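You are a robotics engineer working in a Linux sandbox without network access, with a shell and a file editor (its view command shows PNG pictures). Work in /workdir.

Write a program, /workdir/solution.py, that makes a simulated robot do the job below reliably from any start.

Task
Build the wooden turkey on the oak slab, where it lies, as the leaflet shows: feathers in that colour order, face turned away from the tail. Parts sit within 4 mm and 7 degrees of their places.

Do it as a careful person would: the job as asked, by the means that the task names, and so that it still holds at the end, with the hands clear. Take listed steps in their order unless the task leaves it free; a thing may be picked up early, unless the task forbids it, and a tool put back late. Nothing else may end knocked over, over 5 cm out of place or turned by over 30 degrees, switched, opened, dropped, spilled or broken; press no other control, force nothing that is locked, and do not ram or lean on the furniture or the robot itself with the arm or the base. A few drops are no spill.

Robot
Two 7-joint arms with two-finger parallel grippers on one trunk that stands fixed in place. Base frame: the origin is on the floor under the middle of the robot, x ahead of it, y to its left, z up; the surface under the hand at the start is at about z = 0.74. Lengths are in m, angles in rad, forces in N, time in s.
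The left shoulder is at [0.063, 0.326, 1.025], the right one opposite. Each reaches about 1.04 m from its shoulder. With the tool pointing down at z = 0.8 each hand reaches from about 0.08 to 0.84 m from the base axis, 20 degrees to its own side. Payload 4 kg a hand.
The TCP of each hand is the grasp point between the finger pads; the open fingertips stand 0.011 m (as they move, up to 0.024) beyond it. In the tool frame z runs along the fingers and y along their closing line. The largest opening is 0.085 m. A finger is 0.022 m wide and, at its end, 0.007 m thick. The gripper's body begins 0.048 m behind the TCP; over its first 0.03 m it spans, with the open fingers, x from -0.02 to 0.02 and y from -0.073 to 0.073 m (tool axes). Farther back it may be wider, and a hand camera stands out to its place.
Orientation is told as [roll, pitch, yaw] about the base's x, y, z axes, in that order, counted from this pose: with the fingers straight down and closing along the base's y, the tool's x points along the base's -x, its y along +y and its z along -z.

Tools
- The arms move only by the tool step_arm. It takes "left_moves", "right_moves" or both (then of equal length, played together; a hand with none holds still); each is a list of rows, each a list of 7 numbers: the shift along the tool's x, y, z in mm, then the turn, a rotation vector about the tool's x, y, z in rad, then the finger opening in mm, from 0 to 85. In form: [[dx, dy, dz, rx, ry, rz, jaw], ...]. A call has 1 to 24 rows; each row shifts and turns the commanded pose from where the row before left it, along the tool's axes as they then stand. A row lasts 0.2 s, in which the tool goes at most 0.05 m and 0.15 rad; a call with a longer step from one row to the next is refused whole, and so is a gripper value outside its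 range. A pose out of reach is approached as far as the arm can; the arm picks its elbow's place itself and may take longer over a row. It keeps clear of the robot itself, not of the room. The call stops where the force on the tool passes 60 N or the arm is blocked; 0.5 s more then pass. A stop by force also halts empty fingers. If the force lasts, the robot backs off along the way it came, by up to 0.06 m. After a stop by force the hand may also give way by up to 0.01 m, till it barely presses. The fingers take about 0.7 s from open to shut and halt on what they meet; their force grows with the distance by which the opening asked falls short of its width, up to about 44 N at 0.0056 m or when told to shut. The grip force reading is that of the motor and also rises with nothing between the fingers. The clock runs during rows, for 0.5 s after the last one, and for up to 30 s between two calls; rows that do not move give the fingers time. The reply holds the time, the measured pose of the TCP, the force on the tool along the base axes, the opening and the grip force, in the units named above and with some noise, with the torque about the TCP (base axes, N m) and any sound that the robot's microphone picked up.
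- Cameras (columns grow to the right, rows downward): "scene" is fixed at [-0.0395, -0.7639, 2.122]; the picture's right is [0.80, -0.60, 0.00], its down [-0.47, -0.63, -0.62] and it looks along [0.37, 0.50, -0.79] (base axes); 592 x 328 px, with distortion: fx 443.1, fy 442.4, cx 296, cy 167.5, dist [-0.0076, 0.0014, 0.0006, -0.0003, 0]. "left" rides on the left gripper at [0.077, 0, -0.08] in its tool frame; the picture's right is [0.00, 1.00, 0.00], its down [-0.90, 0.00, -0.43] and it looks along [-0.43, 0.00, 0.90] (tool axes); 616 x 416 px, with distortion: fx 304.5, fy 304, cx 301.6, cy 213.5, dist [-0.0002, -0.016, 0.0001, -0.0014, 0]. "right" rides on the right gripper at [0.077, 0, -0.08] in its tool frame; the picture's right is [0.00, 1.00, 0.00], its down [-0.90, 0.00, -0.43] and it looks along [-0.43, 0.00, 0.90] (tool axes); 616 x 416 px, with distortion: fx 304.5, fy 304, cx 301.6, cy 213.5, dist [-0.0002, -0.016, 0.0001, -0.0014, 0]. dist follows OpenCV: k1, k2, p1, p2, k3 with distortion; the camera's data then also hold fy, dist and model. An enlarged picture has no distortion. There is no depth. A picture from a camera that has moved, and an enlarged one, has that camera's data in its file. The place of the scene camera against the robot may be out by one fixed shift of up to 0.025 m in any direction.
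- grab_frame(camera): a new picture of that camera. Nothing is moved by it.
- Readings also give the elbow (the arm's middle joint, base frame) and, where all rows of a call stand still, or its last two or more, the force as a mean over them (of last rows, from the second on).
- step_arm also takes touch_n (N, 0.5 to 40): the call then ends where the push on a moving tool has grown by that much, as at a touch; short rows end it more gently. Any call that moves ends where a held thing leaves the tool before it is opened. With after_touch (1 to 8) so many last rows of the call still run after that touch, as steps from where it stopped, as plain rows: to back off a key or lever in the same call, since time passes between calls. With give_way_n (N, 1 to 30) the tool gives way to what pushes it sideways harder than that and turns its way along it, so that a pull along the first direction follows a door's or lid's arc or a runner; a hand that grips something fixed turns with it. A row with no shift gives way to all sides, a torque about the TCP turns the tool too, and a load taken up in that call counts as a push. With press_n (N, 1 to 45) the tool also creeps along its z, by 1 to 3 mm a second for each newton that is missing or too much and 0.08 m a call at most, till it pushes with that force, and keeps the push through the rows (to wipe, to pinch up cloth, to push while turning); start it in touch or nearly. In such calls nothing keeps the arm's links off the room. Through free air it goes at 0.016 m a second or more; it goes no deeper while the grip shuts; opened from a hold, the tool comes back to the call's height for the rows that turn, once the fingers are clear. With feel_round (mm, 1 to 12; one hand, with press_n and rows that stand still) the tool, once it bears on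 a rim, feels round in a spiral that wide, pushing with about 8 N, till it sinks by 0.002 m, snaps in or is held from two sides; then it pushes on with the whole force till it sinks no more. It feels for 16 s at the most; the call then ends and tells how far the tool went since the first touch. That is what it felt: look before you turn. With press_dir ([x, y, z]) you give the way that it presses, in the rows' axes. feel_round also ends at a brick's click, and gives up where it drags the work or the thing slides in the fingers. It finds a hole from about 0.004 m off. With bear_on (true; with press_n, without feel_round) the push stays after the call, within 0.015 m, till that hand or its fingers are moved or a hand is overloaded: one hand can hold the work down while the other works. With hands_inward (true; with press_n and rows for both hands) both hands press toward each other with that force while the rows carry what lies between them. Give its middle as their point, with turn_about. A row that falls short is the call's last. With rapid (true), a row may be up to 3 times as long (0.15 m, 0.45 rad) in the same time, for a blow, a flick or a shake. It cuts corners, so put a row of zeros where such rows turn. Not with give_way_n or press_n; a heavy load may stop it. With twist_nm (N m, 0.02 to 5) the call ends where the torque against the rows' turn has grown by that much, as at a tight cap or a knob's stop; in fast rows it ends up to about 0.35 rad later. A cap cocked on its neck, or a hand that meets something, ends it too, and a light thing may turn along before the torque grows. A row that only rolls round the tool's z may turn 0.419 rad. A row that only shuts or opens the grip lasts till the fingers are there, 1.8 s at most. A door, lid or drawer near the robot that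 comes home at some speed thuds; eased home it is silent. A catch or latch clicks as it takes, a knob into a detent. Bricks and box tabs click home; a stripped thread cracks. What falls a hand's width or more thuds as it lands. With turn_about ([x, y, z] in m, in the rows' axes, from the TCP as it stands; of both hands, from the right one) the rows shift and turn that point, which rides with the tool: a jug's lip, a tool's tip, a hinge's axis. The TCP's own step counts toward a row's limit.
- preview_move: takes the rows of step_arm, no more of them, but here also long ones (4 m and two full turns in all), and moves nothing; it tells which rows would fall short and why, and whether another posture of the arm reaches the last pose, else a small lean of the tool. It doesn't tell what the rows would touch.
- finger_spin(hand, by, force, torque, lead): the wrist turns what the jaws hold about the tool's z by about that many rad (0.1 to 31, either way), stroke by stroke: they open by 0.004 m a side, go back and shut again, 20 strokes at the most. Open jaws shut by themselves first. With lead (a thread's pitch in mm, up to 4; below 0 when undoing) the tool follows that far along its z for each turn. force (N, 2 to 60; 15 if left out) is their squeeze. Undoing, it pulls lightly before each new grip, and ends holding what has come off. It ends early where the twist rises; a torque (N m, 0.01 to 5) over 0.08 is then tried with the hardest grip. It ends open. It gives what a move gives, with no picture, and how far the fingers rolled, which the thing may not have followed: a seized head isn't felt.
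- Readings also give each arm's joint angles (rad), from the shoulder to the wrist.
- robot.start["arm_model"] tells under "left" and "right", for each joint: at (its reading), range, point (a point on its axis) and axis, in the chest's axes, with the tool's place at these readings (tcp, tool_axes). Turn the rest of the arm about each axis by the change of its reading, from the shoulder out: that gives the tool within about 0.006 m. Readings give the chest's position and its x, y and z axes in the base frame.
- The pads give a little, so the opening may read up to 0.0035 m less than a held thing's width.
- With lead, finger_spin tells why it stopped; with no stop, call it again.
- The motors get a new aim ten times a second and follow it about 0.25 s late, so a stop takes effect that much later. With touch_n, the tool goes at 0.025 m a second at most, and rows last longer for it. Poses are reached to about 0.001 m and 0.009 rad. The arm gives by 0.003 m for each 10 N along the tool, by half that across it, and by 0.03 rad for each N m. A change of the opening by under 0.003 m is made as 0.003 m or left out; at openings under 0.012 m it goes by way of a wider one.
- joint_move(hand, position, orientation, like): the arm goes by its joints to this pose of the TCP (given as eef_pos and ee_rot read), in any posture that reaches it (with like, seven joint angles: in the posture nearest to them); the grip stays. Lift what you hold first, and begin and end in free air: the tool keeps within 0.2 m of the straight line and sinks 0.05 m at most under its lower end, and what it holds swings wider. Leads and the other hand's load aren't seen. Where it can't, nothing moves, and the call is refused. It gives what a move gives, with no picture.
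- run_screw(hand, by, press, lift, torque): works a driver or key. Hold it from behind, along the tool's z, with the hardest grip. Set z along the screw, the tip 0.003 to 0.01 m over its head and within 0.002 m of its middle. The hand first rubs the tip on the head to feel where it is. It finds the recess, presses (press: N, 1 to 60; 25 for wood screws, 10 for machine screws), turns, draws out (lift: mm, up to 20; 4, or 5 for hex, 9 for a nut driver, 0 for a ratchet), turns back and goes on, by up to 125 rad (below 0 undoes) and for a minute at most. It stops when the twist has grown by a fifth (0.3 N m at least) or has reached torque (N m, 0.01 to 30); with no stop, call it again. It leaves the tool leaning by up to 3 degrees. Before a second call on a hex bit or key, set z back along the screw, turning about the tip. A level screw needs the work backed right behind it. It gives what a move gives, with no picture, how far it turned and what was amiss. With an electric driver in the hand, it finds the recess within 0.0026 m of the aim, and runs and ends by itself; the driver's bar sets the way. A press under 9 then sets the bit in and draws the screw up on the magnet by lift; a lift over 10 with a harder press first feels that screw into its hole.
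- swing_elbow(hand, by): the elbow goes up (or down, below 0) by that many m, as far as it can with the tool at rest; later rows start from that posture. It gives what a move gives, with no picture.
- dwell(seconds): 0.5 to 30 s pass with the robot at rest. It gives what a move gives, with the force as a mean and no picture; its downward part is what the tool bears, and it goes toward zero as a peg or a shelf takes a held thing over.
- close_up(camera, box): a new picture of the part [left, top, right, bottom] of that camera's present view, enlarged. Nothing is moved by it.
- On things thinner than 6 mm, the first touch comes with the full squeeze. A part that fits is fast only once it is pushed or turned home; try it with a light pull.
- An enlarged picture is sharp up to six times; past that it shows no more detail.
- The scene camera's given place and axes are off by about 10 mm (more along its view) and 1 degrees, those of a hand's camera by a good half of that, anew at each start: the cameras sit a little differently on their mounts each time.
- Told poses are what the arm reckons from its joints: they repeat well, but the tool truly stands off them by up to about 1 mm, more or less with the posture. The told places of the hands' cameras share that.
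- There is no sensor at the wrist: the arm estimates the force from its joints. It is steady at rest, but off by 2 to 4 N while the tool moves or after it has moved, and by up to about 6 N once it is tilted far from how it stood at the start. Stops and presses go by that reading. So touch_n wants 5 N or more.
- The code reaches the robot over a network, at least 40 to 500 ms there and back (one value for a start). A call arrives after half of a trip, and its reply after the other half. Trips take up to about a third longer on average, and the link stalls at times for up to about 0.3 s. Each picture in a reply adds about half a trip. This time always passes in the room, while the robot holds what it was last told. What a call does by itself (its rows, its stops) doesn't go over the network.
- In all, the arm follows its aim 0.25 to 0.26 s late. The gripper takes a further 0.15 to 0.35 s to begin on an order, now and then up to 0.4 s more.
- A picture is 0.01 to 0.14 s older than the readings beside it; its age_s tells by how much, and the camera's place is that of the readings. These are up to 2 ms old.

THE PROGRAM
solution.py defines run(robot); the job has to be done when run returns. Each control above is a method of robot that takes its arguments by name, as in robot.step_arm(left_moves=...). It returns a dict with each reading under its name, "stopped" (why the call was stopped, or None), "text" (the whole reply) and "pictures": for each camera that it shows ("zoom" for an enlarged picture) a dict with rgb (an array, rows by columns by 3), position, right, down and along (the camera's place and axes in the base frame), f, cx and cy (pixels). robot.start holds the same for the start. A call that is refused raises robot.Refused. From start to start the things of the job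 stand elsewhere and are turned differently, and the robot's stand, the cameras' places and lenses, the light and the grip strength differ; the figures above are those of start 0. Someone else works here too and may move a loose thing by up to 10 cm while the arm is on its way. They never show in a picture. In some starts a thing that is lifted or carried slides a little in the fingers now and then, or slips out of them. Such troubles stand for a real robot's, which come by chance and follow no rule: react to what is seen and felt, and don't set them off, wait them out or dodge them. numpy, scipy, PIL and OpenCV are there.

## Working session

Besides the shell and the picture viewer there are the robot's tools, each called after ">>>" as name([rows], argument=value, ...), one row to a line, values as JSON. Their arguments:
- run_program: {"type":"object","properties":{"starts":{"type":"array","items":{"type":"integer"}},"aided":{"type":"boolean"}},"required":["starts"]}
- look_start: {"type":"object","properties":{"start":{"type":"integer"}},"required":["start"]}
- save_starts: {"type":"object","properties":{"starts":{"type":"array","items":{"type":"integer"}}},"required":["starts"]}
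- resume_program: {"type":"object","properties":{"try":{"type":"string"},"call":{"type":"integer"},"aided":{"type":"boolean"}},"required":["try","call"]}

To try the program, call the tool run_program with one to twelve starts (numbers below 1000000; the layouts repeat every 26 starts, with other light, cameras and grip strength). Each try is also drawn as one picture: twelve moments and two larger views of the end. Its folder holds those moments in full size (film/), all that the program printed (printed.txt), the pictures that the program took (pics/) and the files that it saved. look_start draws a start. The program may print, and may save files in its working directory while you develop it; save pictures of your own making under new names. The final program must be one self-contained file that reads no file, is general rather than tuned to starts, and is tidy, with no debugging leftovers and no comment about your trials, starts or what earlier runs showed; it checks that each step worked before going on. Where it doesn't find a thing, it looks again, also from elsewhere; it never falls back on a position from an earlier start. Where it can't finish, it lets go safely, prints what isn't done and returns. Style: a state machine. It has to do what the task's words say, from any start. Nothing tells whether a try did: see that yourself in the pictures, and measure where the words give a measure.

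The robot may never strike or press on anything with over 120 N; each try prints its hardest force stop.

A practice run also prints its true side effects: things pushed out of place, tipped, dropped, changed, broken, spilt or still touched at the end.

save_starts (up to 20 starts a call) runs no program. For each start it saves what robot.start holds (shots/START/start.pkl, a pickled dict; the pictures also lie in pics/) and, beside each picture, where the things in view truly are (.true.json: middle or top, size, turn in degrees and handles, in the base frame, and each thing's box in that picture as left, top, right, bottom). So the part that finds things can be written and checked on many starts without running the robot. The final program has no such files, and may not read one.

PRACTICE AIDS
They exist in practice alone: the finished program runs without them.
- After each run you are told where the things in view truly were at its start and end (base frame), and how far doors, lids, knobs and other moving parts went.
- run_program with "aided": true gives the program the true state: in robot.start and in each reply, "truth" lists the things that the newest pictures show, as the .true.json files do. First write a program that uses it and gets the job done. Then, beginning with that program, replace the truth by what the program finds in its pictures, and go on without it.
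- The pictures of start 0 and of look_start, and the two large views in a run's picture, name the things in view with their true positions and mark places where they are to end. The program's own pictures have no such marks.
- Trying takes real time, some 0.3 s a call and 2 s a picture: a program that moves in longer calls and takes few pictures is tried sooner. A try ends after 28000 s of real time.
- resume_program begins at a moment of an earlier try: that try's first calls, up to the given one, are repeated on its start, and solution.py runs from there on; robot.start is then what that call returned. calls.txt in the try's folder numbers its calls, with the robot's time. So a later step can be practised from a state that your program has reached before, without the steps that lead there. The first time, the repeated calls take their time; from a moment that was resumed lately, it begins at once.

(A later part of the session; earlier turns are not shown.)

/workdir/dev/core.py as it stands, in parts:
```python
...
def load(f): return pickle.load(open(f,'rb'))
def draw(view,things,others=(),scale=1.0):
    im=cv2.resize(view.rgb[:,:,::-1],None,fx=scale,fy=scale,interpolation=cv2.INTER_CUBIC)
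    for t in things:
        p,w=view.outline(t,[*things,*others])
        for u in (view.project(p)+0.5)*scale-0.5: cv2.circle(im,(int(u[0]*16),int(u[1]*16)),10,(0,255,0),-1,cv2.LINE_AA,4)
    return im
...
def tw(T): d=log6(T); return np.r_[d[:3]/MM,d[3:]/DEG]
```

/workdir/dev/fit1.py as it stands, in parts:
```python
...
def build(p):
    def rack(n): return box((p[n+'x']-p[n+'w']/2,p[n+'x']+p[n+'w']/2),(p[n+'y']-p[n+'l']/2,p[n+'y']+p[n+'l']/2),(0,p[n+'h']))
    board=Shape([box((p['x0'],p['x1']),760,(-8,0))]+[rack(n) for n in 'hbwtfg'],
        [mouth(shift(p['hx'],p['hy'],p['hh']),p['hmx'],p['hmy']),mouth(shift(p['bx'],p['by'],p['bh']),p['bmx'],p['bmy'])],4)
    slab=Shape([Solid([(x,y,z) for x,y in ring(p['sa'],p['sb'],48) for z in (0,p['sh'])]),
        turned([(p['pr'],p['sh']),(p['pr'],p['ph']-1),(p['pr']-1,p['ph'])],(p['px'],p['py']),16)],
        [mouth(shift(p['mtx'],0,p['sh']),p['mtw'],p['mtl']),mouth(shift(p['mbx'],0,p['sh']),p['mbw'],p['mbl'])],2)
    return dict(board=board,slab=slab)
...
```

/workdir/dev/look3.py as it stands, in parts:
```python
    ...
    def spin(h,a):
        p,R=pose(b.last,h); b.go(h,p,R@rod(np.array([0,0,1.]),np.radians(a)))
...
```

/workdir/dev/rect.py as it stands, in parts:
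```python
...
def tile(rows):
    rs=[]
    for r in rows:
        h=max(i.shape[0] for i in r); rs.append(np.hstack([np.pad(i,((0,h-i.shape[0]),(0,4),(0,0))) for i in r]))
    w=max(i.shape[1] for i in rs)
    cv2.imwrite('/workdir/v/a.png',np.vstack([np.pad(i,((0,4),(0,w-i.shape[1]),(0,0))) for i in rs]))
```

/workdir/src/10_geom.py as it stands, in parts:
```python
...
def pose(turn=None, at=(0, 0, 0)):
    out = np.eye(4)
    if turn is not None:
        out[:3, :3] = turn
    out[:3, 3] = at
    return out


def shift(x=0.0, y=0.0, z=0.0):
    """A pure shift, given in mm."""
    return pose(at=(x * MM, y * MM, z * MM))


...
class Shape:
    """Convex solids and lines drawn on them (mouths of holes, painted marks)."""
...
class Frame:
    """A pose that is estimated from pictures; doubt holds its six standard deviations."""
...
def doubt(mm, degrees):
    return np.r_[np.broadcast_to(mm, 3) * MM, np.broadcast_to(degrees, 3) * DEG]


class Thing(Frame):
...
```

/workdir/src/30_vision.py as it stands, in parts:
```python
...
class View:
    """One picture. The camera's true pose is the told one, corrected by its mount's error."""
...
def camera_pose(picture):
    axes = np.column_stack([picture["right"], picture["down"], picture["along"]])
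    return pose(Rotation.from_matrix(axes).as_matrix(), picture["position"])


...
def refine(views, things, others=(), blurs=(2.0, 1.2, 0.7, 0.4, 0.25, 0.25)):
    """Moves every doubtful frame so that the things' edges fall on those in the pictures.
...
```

View /workdir/v/b.png

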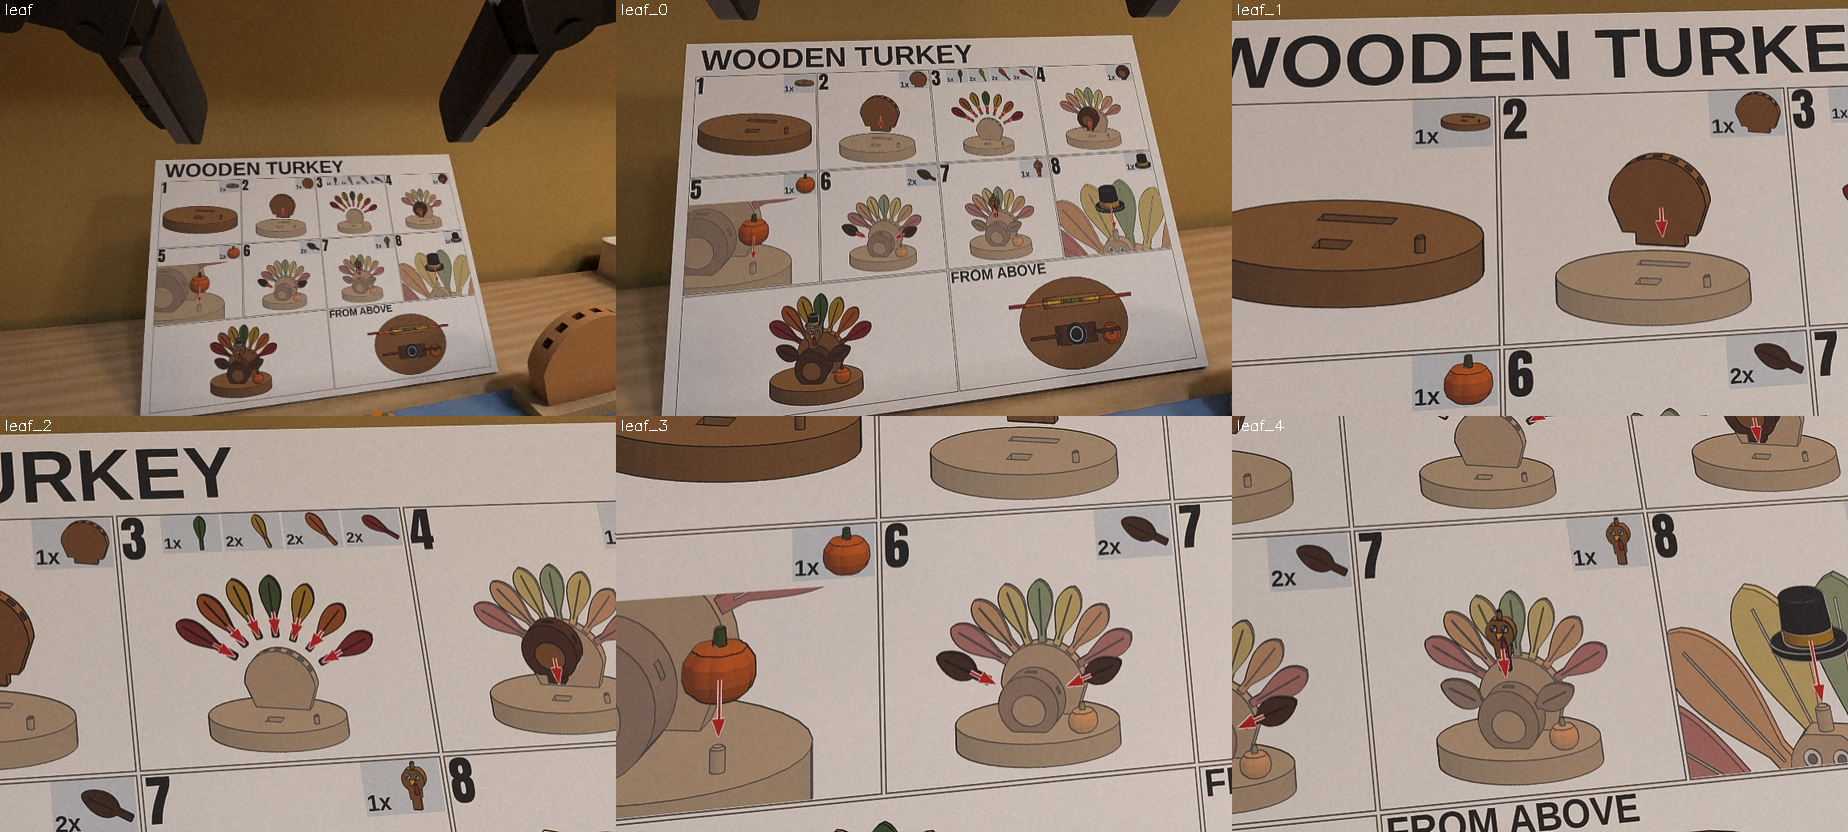

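View /workdir/v/a.png

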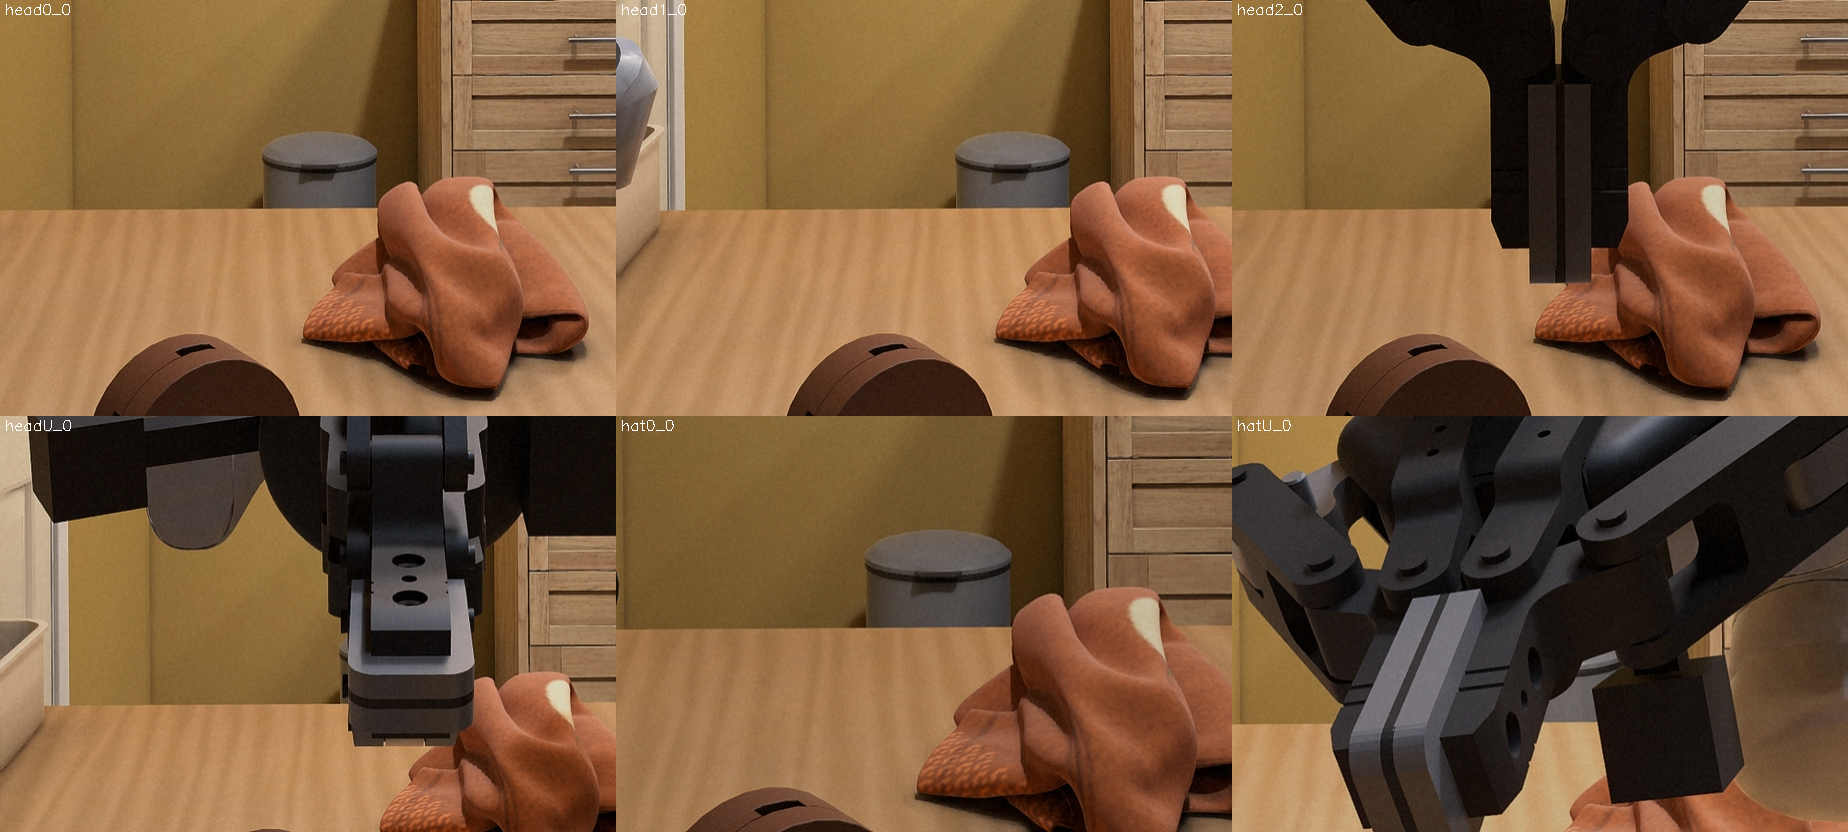

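```bash
cd /workdir && python3 -c "
import pickle,numpy as np
np.set_printoptions(precision=4,suppress=True,linewidth=170)
d=pickle.load(open('shots/0/start.pkl','rb'))
print(list(d))
m=d['arm_model']['right']
for k in m: print(k,np.array(m[k]))
import json
for s in range(26):
    d=pickle.load(open(f'shots/{s}/start.pkl','rb'))
    T={t['name']:t for c in ['scene','left','right'] for t in json.load(open(f'shots/{s}/pics/000_{c}.true.json'))['things']}
    b=np.array(T['oak slab']['centre']); r=lambda n:((np.array(T[n]['centre'])-b)[:2]*1000).round().astype(int).tolist() if n in T else None
    print(s,b[:2],'ch',d['chest position'],'sh',np.array(d['arm_model']['right']['point'][1]).round(3),'body',r('turkey body'),T['turkey body']['tilt'],'head',r('turkey head'),'hat',r('turkey hat'),'pump',r('wooden pumpkin'),[n for n in T if 'leaf' in n])
"; grep -h -E "^(jm|left|right)" runs/006_start8/printed.txt | cut -c1-150 | head -50
```

```text
['stopped', 'text', 'time_s', 'left_eef_pos', 'left_ee_rot', 'left_force', 'left_torque', 'left_opening', 'left_grip_force', 'left_joint angles', 'left_elbow', 'right_eef_pos', 'right_ee_rot', 'right_force', 'right_torque', 'right_opening', 'right_grip_force', 'right_joint angles', 'right_elbow', 'chest position', 'chest axes', 'pictures', 'arm_model']
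at [-0.3095  0.5311 -0.9234  1.4654  0.4262  1.3566  2.5038]
range [[-3.0543  3.0543]
 [-2.1991  2.1991]
 [-3.0543  3.0543]
 [ 0.0349  2.5307]
 [-3.0543  3.0543]
 [-2.042   2.042 ]
 [-3.0543  3.0543]]
point [[ 0.06   -0.33   -0.1284]
 [ 0.0584 -0.3351  0.    ]
 [ 0.1579 -0.3736  0.1814]
 [ 0.2564 -0.4011  0.3654]
 [ 0.417  -0.2748  0.3236]
 [ 0.5    -0.213   0.301 ]
 [ 0.4998 -0.2129  0.1335]]
axis [[ 0.      0.      1.    ]
 [ 0.3045  0.9525  0.    ]
 [-0.4824  0.1542 -0.8623]
 [-0.4715  0.7839  0.404 ]
 [-0.7849 -0.5819  0.213 ]
 [-0.5956  0.8033  0.0001]
 [ 0.0004  0.0002  1.    ]]
slides [False False False False False False False]
tcp [ 0.4998 -0.2129 -0.0085]
tool_axes [[-1.     -0.0001  0.0004]
 [-0.0001  1.     -0.0002]
 [-0.0004 -0.0002 -1.    ]]
0 [0.59  0.025] ch [-0.0, -0.0002, 1.0247] sh [ 0.058 -0.335  0.   ] body [-14, -300] 92 head [63, -167] hat [176, 48] pump [140, -110] []
1 [ 0.59  -0.075] ch [0.0, -0.0001, 1.0249] sh [ 0.056 -0.334  0.   ] body [59, -431] 0 head [-18, -269] hat [146, 33] pump [142, -83] []
2 [0.64  0.125] ch [0.0002, 0.0, 1.0247] sh [ 0.058 -0.335  0.   ] body [15, -220] 0 head [90, -221] hat [138, 87] pump [161, -17] []
3 [ 0.59  -0.025] ch [-0.0, -0.0, 1.0247] sh [ 0.057 -0.335  0.   ] body [104, -205] 0 head [-3, -253] hat [186, 19] pump [178, -50] []
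4 [0.59  0.125] ch [-0.0001, 0.0001, 1.0246] sh [ 0.059 -0.335  0.   ] body [-8, -224] 3 head [205, -173] hat [151, 106] pump [138, -8] []
5 [0.59  0.025] ch [-0.0, -0.0, 1.0247] sh [ 0.06  -0.335  0.   ] body [-227, -159] 0 head [99, -208] hat [147, 106] pump [147, -49] []
6 [0.64  0.125] ch [0.0001, 0.0001, 1.0247] sh [ 0.062 -0.335  0.   ] body [-188, -167] 90 head [9, -287] hat [123, 26] pump [129, -82] []
7 [ 0.59  -0.025] ch [-0.0002, -0.0001, 1.0247] sh [ 0.057 -0.334  0.   ] body [-21, -298] 92 head [15, -439] hat [165, 77] pump [150, -60] []
8 [ 0.59  -0.025] ch [-0.0001, 0.0, 1.0247] sh [ 0.057 -0.334  0.   ] body [-37, -396] 0 head [45, -174] hat [124, 26] pump [158, -40] []
9 [0.59  0.025] ch [-0.0001, -0.0001, 1.0248] sh [ 0.059 -0.335  0.   ] body [-238, -196] 0 head [108, -391] hat [183, 3] pump [125, -10] []
10 [0.59  0.025] ch [-0.0, -0.0, 1.0248] sh [ 0.06  -0.335  0.   ] body [-226, -145] 0 head [245, -327] hat [158, 4] pump [145, -88] []
11 [0.59  0.025] ch [0.0002, -0.0, 1.0247] sh [ 0.059 -0.335  0.   ] body [26, -176] 0 head [41, -403] hat [143, 104] pump [186, -22] []
12 [0.59  0.025] ch [0.0, -0.0001, 1.0248] sh [ 0.058 -0.335  0.   ] body [-51, -266] 0 head [11, -413] hat [156, 101] pump [172, -44] []
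13 [0.59  0.025] ch [0.0002, 0.0, 1.0248] sh [ 0.059 -0.335  0.   ] body [-289, -129] 0 head [94, -237] hat [131, 29] pump [154, -102] []
14 [ 0.59  -0.025] ch [-0.0002, -0.0, 1.0249] sh [ 0.057 -0.334  0.   ] body [-174, -147] 0 head [-40, -419] hat [181, 96] pump [144, -80] []
15 [0.59  0.025] ch [-0.0001, 0.0001, 1.0248] sh [ 0.06  -0.335  0.   ] body [-222, -166] 0 head [284, -256] hat [151, 103] pump [159, -101] []
16 [0.59  0.025] ch [-0.0001, -0.0001, 1.0248] sh [ 0.06  -0.335  0.   ] body [-185, -174] 0 head [10, -294] hat [150, 60] pump [167, -23] []
17 [0.59  0.025] ch [-0.0, 0.0001, 1.025] sh [ 0.059 -0.335  0.   ] body [20, -187] 60 head [265, -318] hat [177, 54] pump [150, -60] []
18 [0.59  0.075] ch [0.0001, 0.0001, 1.025] sh [ 0.059 -0.335  0.   ] body [118, -423] 0 head [145, -131] hat [181, 45] pump [118, -54] []
19 [0.59  0.025] ch [-0.0002, -0.0002, 1.0249] sh [ 0.06  -0.335  0.   ] body [16, -168] 0 head [87, -387] hat [138, 74] pump [179, -53] []
20 [ 0.59  -0.025] ch [0.0, 0.0, 1.0247] sh [ 0.059 -0.335  0.   ] body [-134, -142] 0 head [-20, -348] hat [163, 107] pump [183, -36] []
21 [0.59  0.025] ch [0.0002, 0.0, 1.0247] sh [ 0.061 -0.335  0.   ] body [83, -422] 0 head [-152, -131] hat [167, 94] pump [123, -18] []
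22 [0.59  0.025] ch [0.0, 0.0, 1.0249] sh [ 0.057 -0.335  0.   ] body [-96, -486] 90 head [6, -216] hat [182, 11] pump [128, -54] []
23 [0.59  0.125] ch [-0.0002, 0.0001, 1.0247] sh [ 0.061 -0.335  0.   ] body [95, -258] 0 head [-8, -147] hat [181, 28] pump [124, -64] []
24 [0.59  0.075] ch [-0.0, 0.0, 1.0248] sh [ 0.062 -0.335  0.   ] body [-13, -335] 0 head [95, -168] hat [174, 84] pump [136, -4] []
25 [0.59  0.075] ch [-0.0001, -0.0, 1.0246] sh [ 0.061 -0.335  0.   ] body [-10, -338] 0 head [124, -156] hat [126, 5] pump [181, -59] []
left t 2.2 err [ 0.5  0.9 -0.1] [-0.11 -0.29 -0.11] q [-1.302, 0.393, -1.325, 1.674, 0.386, 1.377, 3.063] F [-1.5, -0.7, 0.6] op 0.0853 None []
jm [ 0.555 -0.038  1.045] 0.0 [ 0.54  0.57 -0.    1.08  0.02  1.38  2.95]
right t 6.3 err [0.  0.3 0. ] [-0.09 -0.08  0.1 ] q [0.52, 0.571, -0.047, 1.082, 0.052, 1.377, 2.927] F [0.0, -1.8, 0.7] op 0.0853 None []
jm [ 0.579 -0.085  1.041] 0.0 [ 0.35  0.57 -0.    1.1  -0.18  1.37 -2.06]
right t 23.5 err [-0.4  0.1  0.3] [-0.02  0.   -0.19] q [0.342, 0.574, -0.007, 1.105, -0.173, 1.365, -2.07] F [0.1, -0.2, 0.4] op 0.0853 None []
jm [ 0.495 -0.138  1.005] 0.0 [ 0.2   0.18 -0.    1.97 -0.58  0.63 -2.06]
right t 28.5 err [-0.6 -0.3  0.4] [ 0.02 -0.02  0.08] q [0.173, 0.178, -0.03, 1.967, -0.574, 0.632, -2.061] F [-0.5, 0.7, 1.9] op 0.0853 None []
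jm [ 0.558 -0.019  1.046] 0.0 [ 0.61  0.61  0.    1.02  0.11  1.41 -0.8 ]
right t 35.0 err [-0.3  0.3  0.1] [-0.18 -0.05  0.14] q [0.609, 0.607, -0.009, 1.021, 0.115, 1.41, -0.801] F [0.4, -1.6, 0.9] op 0.0853 None []
jm [ 0.45 -0.4   1.05] 0.0 [-0.18  0.22 -0.    1.6   0.    1.33 -1.39]
right t 39.9 err [-0.1 -0.5  0.2] [0.   0.   0.18] q [-0.185, 0.218, -0.003, 1.597, 0.0, 1.326, -1.386] F [-0.3, 0.2, 1.1] op 0.0853 None []
jm [ 0.555 -0.012  1.045] 0.0 [ 0.62  0.65 -0.    0.95  0.03  1.44  2.87]
left t 45.7 err [-0.4 -0.6  0. ] [0.02 0.06 0.  ] q [0.602, 0.649, -0.037, 0.944, 0.054, 1.442, 2.855] F [-0.4, -0.1, 0.4] op 0.0853 None []
jm [0.579 0.035 1.041] 0.0 [ 0.43  0.63  0.    1.01 -0.17  1.39 -2.15]
left t 63.0 err [-0.4  0.2  0.1] [ 0.22 -0.13  0.05] q [0.443, 0.625, 0.024, 1.014, -0.178, 1.391, -2.147] F [-1.3, 0.0, 0.4] op 0.0853 None []
jm [0.495 0.088 1.005] 0.0 [ 0.34  0.21 -0.    1.93 -0.51  0.58 -2.24]
left t 68.2 err [0.3 0.  0.2] [0.15 0.13 0.21] q [0.353, 0.206, 0.012, 1.927, -0.501, 0.583, -2.251] F [-1.2, 1.0, -0.3] op 0.0853 None []
jm [ 0.558 -0.031  1.046] 0.0 [ 0.68  0.69  0.    0.86  0.11  1.49 -0.86]
left t 75.0 err [-0.5 -0.2 -0. ] [-0.2   0.18  0.15] q [0.675, 0.695, -0.01, 0.862, 0.115, 1.487, -0.864] F [-2.9, 0.6, 1.2] op 0.0853 None []
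jm [0.5   0.137 1.104] 0.0 [-0.2   0.45  0.    1.68 -1.09  1.49 -0.98]
left t 81.4 err [0.  0.1 0.3] [ 0.08 -0.17 -0.17] q [-0.183, 0.447, 0.019, 1.682, -1.094, 1.499, -0.979] F [1.4, 1.2, -2.2] op 0.0853 None []
jm [ 0.5  -0.08  1.  ] 0.0 [ 0.51  0.5   0.    1.34  0.    1.3  -2.08]
right t 84.3 err [-0.1  0.4 -0.4] [-0.11  0.11 -0.22] q [0.525, 0.506, 0.016, 1.335, -0.005, 1.304, -2.084] F [0.8, -1.4, 1.2] op 0.0853 None []
right t 98.7 err [0.3 0.2 0.2] [-0.17 -0.11  0.13] q [0.325, 0.529, -0.325, 1.326, 0.171, 1.312, -0.651] F [-1.2, -0.7, 1.2] op 0.0853 None []
right t 103.7 err [ 0.  -0.7 -0.5] [ 0.29 -0.   -0.01] q [0.525, 0.501, 0.021, 1.34, -0.01, 1.297, -2.077] F [-0.3, 0.1, 0.8] op 0.0853 None []
right t 108.0 err [-0.6 -0.3  0.9] [ 0.11 -0.11  0.01] q [0.07, 1.133, 0.079, 0.253, -0.073, 1.754, -1.621] F [-0.3, -1.7, 0.9] op 0.0452 None []
right t 109.4 err [-0.1 -0.6 -0.5] [-0.23  0.29 -0.1 ] q [0.084, 1.134, 0.08, 0.576, -0.07, 1.44, -1.613] F [0.3, -0.2, 0.5] op 0.0452 None []
right t 112.8 err [-0.9  0.  -0.5] [-0.23 -0.11 -0.1 ] q [0.075, 1.129, 0.089, 0.264, -0.079, 1.749, -1.623] F [-1.3, -2.3, 1.6] op 0.0201 None []
right t 115.6 err [-0.7 -0.4  1.2] [0.17 0.12 0.3 ] q [0.532, 0.501, 0.035, 1.339, -0.021, 1.302, -2.063] F [-0.6, -2.2, -0.6] op 0.0201 None []
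right t 120.8 err [ 0.  -0.2 -0.1] [-0.    0.   -0.09] q [0.309, 0.529, -0.339, 1.328, 0.169, 1.314, -0.648] F [1.1, 0.3, -0.4] op 0.0201 None []
right t 125.8 err [0.3 0.5 0.3] [ 0.11 -0.34  0.13] q [0.541, 0.499, 0.044, 1.342, -0.021, 1.295, -2.066] F [0.7, -0.7, -0.1] op 0.0201 None []
right t 127.4 err [ 0.7 -0.2 -1.2] [0.   0.   0.13] q [0.511, 0.942, 0.063, 0.859, -0.051, 1.342, -2.032] F [-0.2, -1.8, -0.4] op 0.0201 None []
right t 128.3 err [-0.9 -0.2  0.5] [ 0.    0.4  -0.39] q [0.511, 0.951, 0.063, 0.867, -0.056, 1.332, -2.039] F [-0.1, 0.1, 0.5] op 0.0201 None []
right t 129.2 err [ 0.4 -0.3  0.3] [ 0.   -0.11  0.13] q [0.513, 0.946, 0.063, 0.878, -0.052, 1.318, -2.032] F [0.5, -1.1, -1.6] op 0.0201 None []
right t 131.1 err [ 0.1 -0.2  5.5] [-0.17 -0.11  0.07] q [0.504, 0.963, 0.037, 0.904, -0.026, 1.276, -2.046] F [0.7, -2.7, 1.6] op 0.0201 stopped in r
left_eef_pos: [0.4999, 0.1373, 1.1038]
left_ee_rot: [0.007, -1.122, -1.581]
left_force: [1.1, 2.1, -1.3]
left_torque: [-0.16, -0.21, -0.12]
left_opening: 0.0853
left_grip_force: 0.0
left_joint angles: [-0.183, 0.447, 0.019, 1.681, -1.094, 1.499, -0.979]
left_elbow: [0.238, 0.3679, 1.4041]
right_eef_pos: [0.6301, -0.0252, 0.8635]
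right_ee_rot: [-0.002, 0.003, 1.572]
right_force: [0.7, -2.7, 1.6]
right_torque: [0.31, 0.19, 0.11]
right_opening: 0.0201
right_grip_force: 40.7
right_joint angles: [0.504, 0.963, 0.037, 0.904, -0.026, 1.276, -2.046]
```

```bash
cd /workdir && cat > /tmp/room.py <<'E'
import pickle,cv2,numpy as np,sys
sys.path.insert(0,'dev')
ims=[]
for s in (2,6,13,15,22,24):
    d=pickle.load(open(f'shots/{s}/start.pkl','rb')); p=d['pictures']['scene']; ims.append(p['rgb'][:,:,::-1])
    print(s,np.round(p['position'],3),np.round(p['along'],2),np.round(d['left_joint angles'],1),np.round(d['right_joint angles'],1))
cv2.imwrite('v/a.png',np.vstack([np.hstack(ims[:3]),np.hstack(ims[3:])]))
print({k:(v if k!='rgb' else v.shape) for k,v in d['pictures']['left'].items()})
print({k:(v if k!='rgb' else v.shape) for k,v in pickle.load(open('runs/005_start8/leaf_1.pkl','rb')).items()})
E
python3 /tmp/room.py
```

```text
2 [ 0.333 -0.262  1.852] [ 0.26  0.37 -0.89] [ 0.5  0.5  0.9  1.5 -0.4  1.4 -2.7] [-0.3  0.4  0.5  1.4 -0.2  1.3 -2.4]
6 [0.296 0.113 1.833] [ 0.33  0.02 -0.95] [-1.   0.1 -0.   1.6  0.   1.4 -2.2] [ 0.4  0.4 -0.3  1.3  0.1  1.4  2.5]
13 [0.37  0.14  1.844] [ 0.16  0.04 -0.99] [-0.7  0.1  0.1  1.7 -0.   1.4 -2.3] [-0.2  0.5 -0.8  1.4  0.4  1.4  2.5]
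15 [ 0.186 -0.559  1.339] [ 0.5   0.63 -0.6 ] [-0.2  0.5 -0.9  1.4  0.4  1.4  2.5] [ 0.1  0.3 -0.6  1.3  0.2  1.5  2.5]
22 [ 0.35  -0.114  1.82 ] [ 0.18  0.13 -0.98] [-0.   0.3 -0.4  1.4  0.1  1.4  2.8] [-0.6  0.4 -1.3  1.6  0.4  1.5  2.4]
24 [ 0.41  -0.132  1.705] [ 0.16  0.23 -0.96] [ 2.3 -0.8  1.4  1.6  0.8  1.7  2.3] [ 0.3  0.4 -0.4  1.3  0.1  1.5  2.5]
{'position': array([0.3841, 0.2887, 1.1504]), 'right': array([-6.e-04,  1.e+00, -3.e-04]), 'down': array([9.025e-01, 6.000e-04, 4.307e-01]), 'along': array([ 0.4307, -0.    , -0.9025]), 'f': 304.5, 'cx': 301.6, 'cy': 213.5, 'fy': 304.0, 'dist': array([-0.0002, -0.016 ,  0.0001, -0.0014,  0.    ]), 'model': 'radial', 'age_s': 0.032, 'rgb': (416, 616, 3)}
{'position': array([0.5308, 0.035 , 1.0399]), 'right': array([ 1.817e-01,  9.833e-01, -5.000e-04]), 'down': array([ 0.2223, -0.0406,  0.9742]), 'along': array([ 0.9579, -0.1771, -0.2259]), 'f': 1183.9, 'cx': 64.5, 'cy': 229.9, 'age_s': 0.041, 'rgb': (417, 616, 3), 'tool': (array([0.6393, 0.0156, 1.051 ]), array([[-0.6138763 ,  0.18056688,  0.76847348],
       [ 0.11170678,  0.98356192, -0.1418716 ],
       [-0.78145856, -0.00124791, -0.6239559 ]])), 'hand': 'left', 'truth': [{'name': 'tail holder', 'centre': [0.75, -0.285, 0.807], 'size': [0.12, 0.02, 0.117], 'yaw': -90.0, 'tilt': 0, 'foot_top_z': [0.749, 0.866]}, {'name': 'red feather', 'centre': [0.533, 0.265, 0.804], 'size': [0.036, 0.006, 0.112], 'yaw': -90.0, 'tilt': 2, 'foot_top_z': [0.748, 0.86]}, {'name': 'orange feather', 'centre': [0.653, 0.145, 0.804], 'size': [0.036, 0.006, 0.112], 'yaw': -90.0, 'tilt': 2, 'foot_top_z': [0.748, 0.86]}, {'name': 'yellow feather', 'centre': [0.533, 0.205, 0.804], 'size': [0.036, 0.006, 0.112], 'yaw': -90.0, 'tilt': 2, 'foot_top_z': [0.748, 0.86]}, {'name': 'green feather', 'centre':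 [0.653, 0.265, 0.804], 'size': [0.036, 0.006, 0.112], 'yaw': -90.0, 'tilt': 2, 'foot_top_z': [0.748, 0.86]}, {'name': 'yellow feather', 'centre': [0.653, 0.325, 0.804], 'size': [0.036, 0.006, 0.112], 'yaw': -90.0, 'tilt': 2, 'foot_top_z': [0.748, 0.86]}, {'name': 'orange feather', 'centre': [0.533, 0.145, 0.804], 'size': [0.036, 0.006, 0.112], 'yaw': -90.0, 'tilt': 2, 'foot_top_z': [0.748, 0.86]}, {'name': 'red feather', 'centre': [0.653, 0.205, 0.804], 'size': [0.036, 0.006, 0.112], 'yaw': -90.0, 'tilt': 2, 'foot_top_z': [0.748, 0.86]}, {'name': 'turkey body', 'centre': [0.553, -0.421, 0.788], 'size': [0.086, 0.036, 0.096], 'yaw': 32.0, 'tilt': 0, 'foot_top_z': [0.74, 0.836]}, {'name': 'turkey wing', 'centre': [0.645, -0.26, 0.789], 'size': [0.036, 0.006, 0.082], 'yaw': -90.0, 'tilt': 0, 'foot_top_z': [0.748, 0.83]}, {'name': 'turkey wing', 'centre': [0.645, -0.325, 0.789], 'size': [0.036, 0.006, 0.082], 'yaw': -90.0, 'tilt': 0, 'foot_top_z': [0.748, 0.83]}, {'name': 'turkey head', 'centre': [0.635, -0.199, 0.758], 'size': [0.041, 0.029, 0.086], 'yaw': 25.0, 'tilt': 79, 'foot_top_z': [0.727, 0.79]}, {'name': 'turkey hat', 'centre': [0.714, 0.001, 0.762], 'size': [0.042, 0.04, 0.028], 'yaw': 175.0, 'tilt': 0, 'foot_top_z': [0.748, 0.776]}, {'name': 'wooden pumpkin', 'centre': [0.748, -0.065, 0.768], 'size': [0.04, 0.04, 0.04], 'yaw': 10.0, 'tilt': 0, 'foot_top_z': [0.748, 0.788]}, {'name': 'oak slab', 'centre': [0.59, -0.025, 0.771], 'size': [0.229, 0.169, 0.046], 'yaw': -90.0, 'tilt': 0, 'foot_top_z': [0.748, 0.794]}, {'name': 'turkey board', 'centre': [0.635, -0.025, 0.753], 'size': [0.76, 0.3, 0.026], 'yaw': -90.0, 'tilt': 0, 'foot_top_z': [0.74, 0.766]}], 'keys': ['stopped', 'text', '3.89 times; it has an f, cx and cy of its own', 'truth', 'pictures']}
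```

View /workdir/v/a.png

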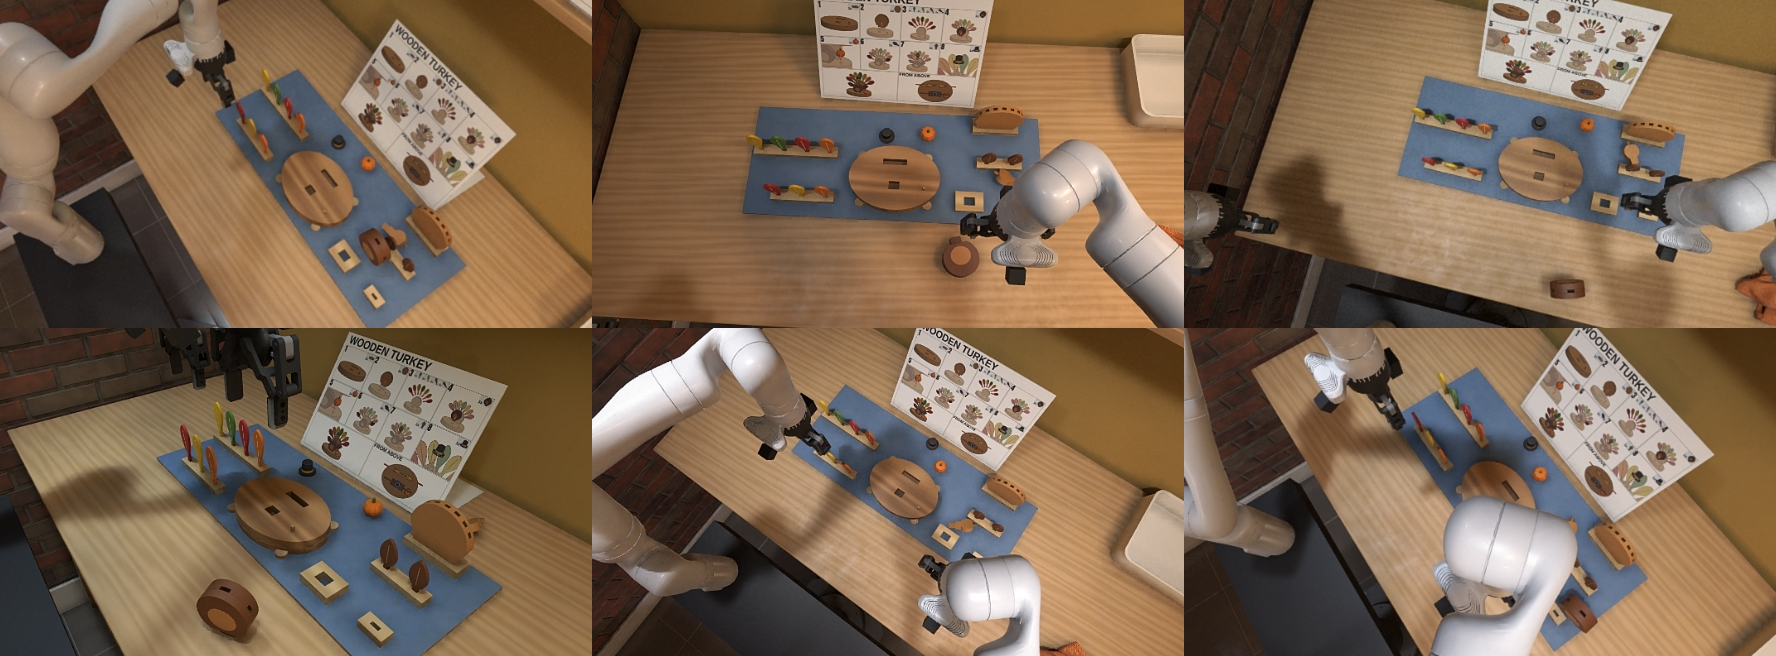

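```bash
cd /workdir && cat > /tmp/room.py <<'E'
import pickle,cv2,numpy as np,sys,json
def cam(s):
    d=pickle.load(open(f'shots/{s}/start.pkl','rb')); p=d['pictures']['scene']
    b=[t for t in json.load(open(f'shots/{s}/pics/000_scene.true.json'))['things'] if t['name']=='oak slab'][0]['centre']
    return p,np.array([b[0],b[1],0.748])
def ray(s,u,v):
    p,b=cam(s); d=p['along']+p['right']*(u-p['cx'])/p['f']+p['down']*(v-p['cy'])/p['f']; return p['position']-b,d/np.linalg.norm(d)
def hit(s,u,v,k=2,z=-0.008):
    o,d=ray(s,u,v); return ((o+d*(z-o[k])/d[k])*1000).round()
def tri(*obs):
    A=0;b=0
    for o in obs:
        c,d=ray(*o); M=np.eye(3)-np.outer(d,d); A=A+M; b=b+M@c
    return (np.linalg.solve(A,b)*1000).round()
print('leaf BL',hit(15,303,97),hit(2,342,104),hit(22,300,85),hit(6,229,96))
print('leaf BR',hit(15,447,183),hit(2,441,208),hit(22,428,143),hit(6,385,107))
print('leaf TR',tri((15,507,57),(2,516,133),(22,464,67),(24,529,128),(13,487,13)))
print('leaf TL',tri((15,322,5),(2,398,19)))
print('wall',hit(6,450,52),hit(6,100,34),hit(2,580,250),hit(22,560,142),hit(0,480,190))
print('front',hit(13,60,240),hit(13,440,312),hit(2,250,322),hit(15,200,322))
for s in(0,2,24):
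  print('shelf',s,[hit(s,*uv,k=0,z=x) for uv in {0:[(385,0),(592,172)],2:[(555,0),(592,32)],24:[(548,0),(592,37)]}[s] for x in(0.2,0.3)])
ims=[]
for s in (0,1,3,4,5,7,8,9,10,11,12,14):
    ims.append(cv2.resize(cam(s)[0]['rgb'][:,:,::-1],None,fx=0.8,fy=0.8,interpolation=cv2.INTER_AREA))
cv2.imwrite('v/a.png',np.vstack([np.hstack(ims[i:i+4]) for i in (0,4,8)]))
E
python3 /tmp/room.py
```

```text
leaf BL [315. 294.  -8.] [250. 176.  -8.] [201. 159.  -8.] [230. 206.  -8.]
leaf BR [ 312. -202.   -8.] [ 264. -244.   -8.] [ 278. -307.   -8.] [ 221. -224.   -8.]
leaf TR [ 385. -225.  253.]
leaf TL [324. 169. 290.]
wall [ 406. -412.   -8.] [411. 602.  -8.] [ 479. -532.   -8.] [ 536. -661.   -8.] [ 513. -424.   -8.]
front [-395.  741.   -8.] [-329. -309.   -8.] [-313. -201.   -8.] [-270. -177.   -8.]
shelf 0 [array([200., -66., 722.]), array([300.,  21., 644.]), array([ 200., -705.,  642.]), array([ 300., -695.,  553.])]
shelf 2 [array([ 200., -213.,  710.]), array([ 300., -178.,  632.]), array([ 200., -271.,  706.]), array([ 300., -249.,  628.])]
shelf 24 [array([ 200., -127.,  628.]), array([ 300., -105.,  541.]), array([ 200., -185.,  632.]), array([ 300., -180.,  546.])]
```

View /workdir/v/a.png

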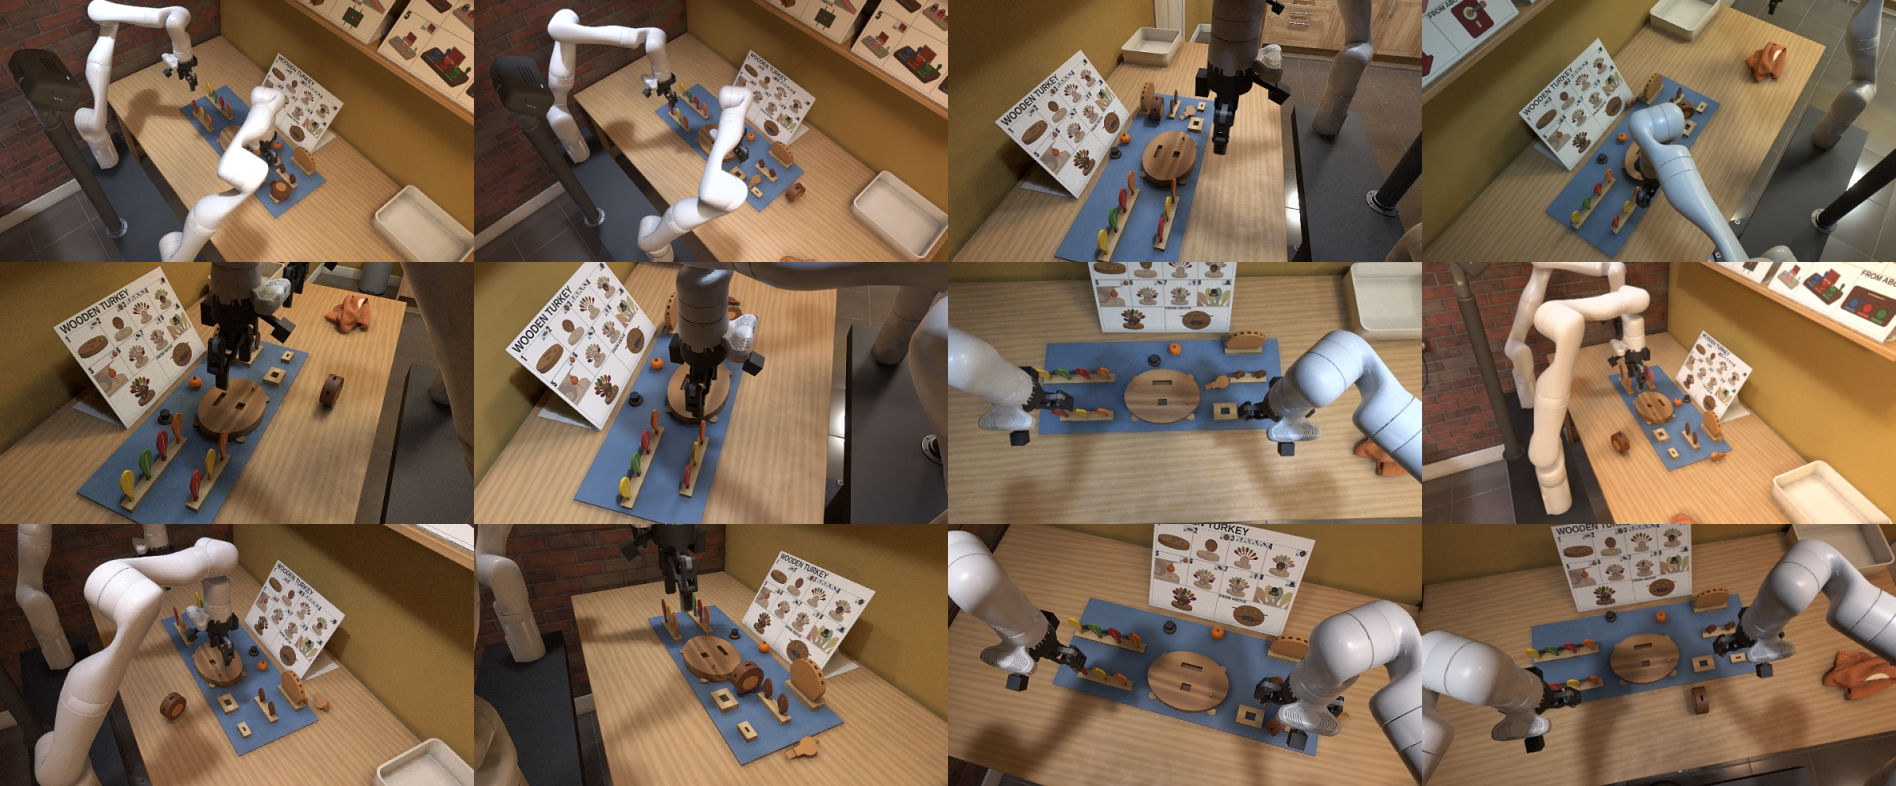

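```bash
cd /workdir/dev && cat > /tmp/leaf.py <<'E'
import sys; sys.path.insert(0,'/workdir/dev')
from core import *
import json,fit1
bp=dict(fit1.par); bp.update(hh=16,bh=18,wh=16,th=18,fh=16,gh=16); sh=fit1.build(bp)
def cam(s):
    d=pickle.load(open(f'../shots/{s}/start.pkl','rb')); p=d['pictures']['scene']
    b=[t for t in json.load(open(f'../shots/{s}/pics/000_scene.true.json'))['things'] if t['name']=='oak slab'][0]['centre']
    return p,pose(at=[b[0],b[1],0.748])
ims=[]
for s in (2,5,6,10,15,22):
    p,S=cam(s); v=View(p,Frame(camera_pose(p),doubt(15,1.2)),Frame(np.eye(4)))
    B=[Thing(sh['board'],S),Thing(sh['slab'],S)]
    refine([v],B,blurs=(30,20,14,10,7,5,3,2)); print(s,p['f'],p['dist'],tw(inv(v.told.guess)@v.told.pose))
    L=Thing(Shape([box(3,400,300)],spacing=6),S@shift(323,-13,125)@spin(EY,30))
    ims.append(draw(v,B+[L]))
tile([ims[:3],ims[3:]])
E
python3 /tmp/leaf.py
```

```text
2 443.1 [-0.01  0.    0.   -0.    0.  ] [-16.29  14.14  -0.93   0.82  -0.31  -0.57]
5 443.1 [-0.01  0.    0.   -0.    0.  ] [ -5.36   8.88 -10.64  -0.86   0.35  -1.21]
6 443.1 [-0.01  0.    0.   -0.    0.  ] [-3.05 -4.78 -7.12  0.05 -0.27  0.4 ]
10 443.1 [-0.01  0.    0.   -0.    0.  ] [-14.72  41.41   5.89   0.67   0.77  -0.5 ]
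15 443.1 [-0.01  0.    0.   -0.    0.  ] [-15.18   4.17  12.66   0.29  -0.05  -0.6 ]
22 339.1 [-0.01  0.    0.   -0.    0.  ] [-3.14 -4.44 22.91  0.76 -1.04  0.45]
```

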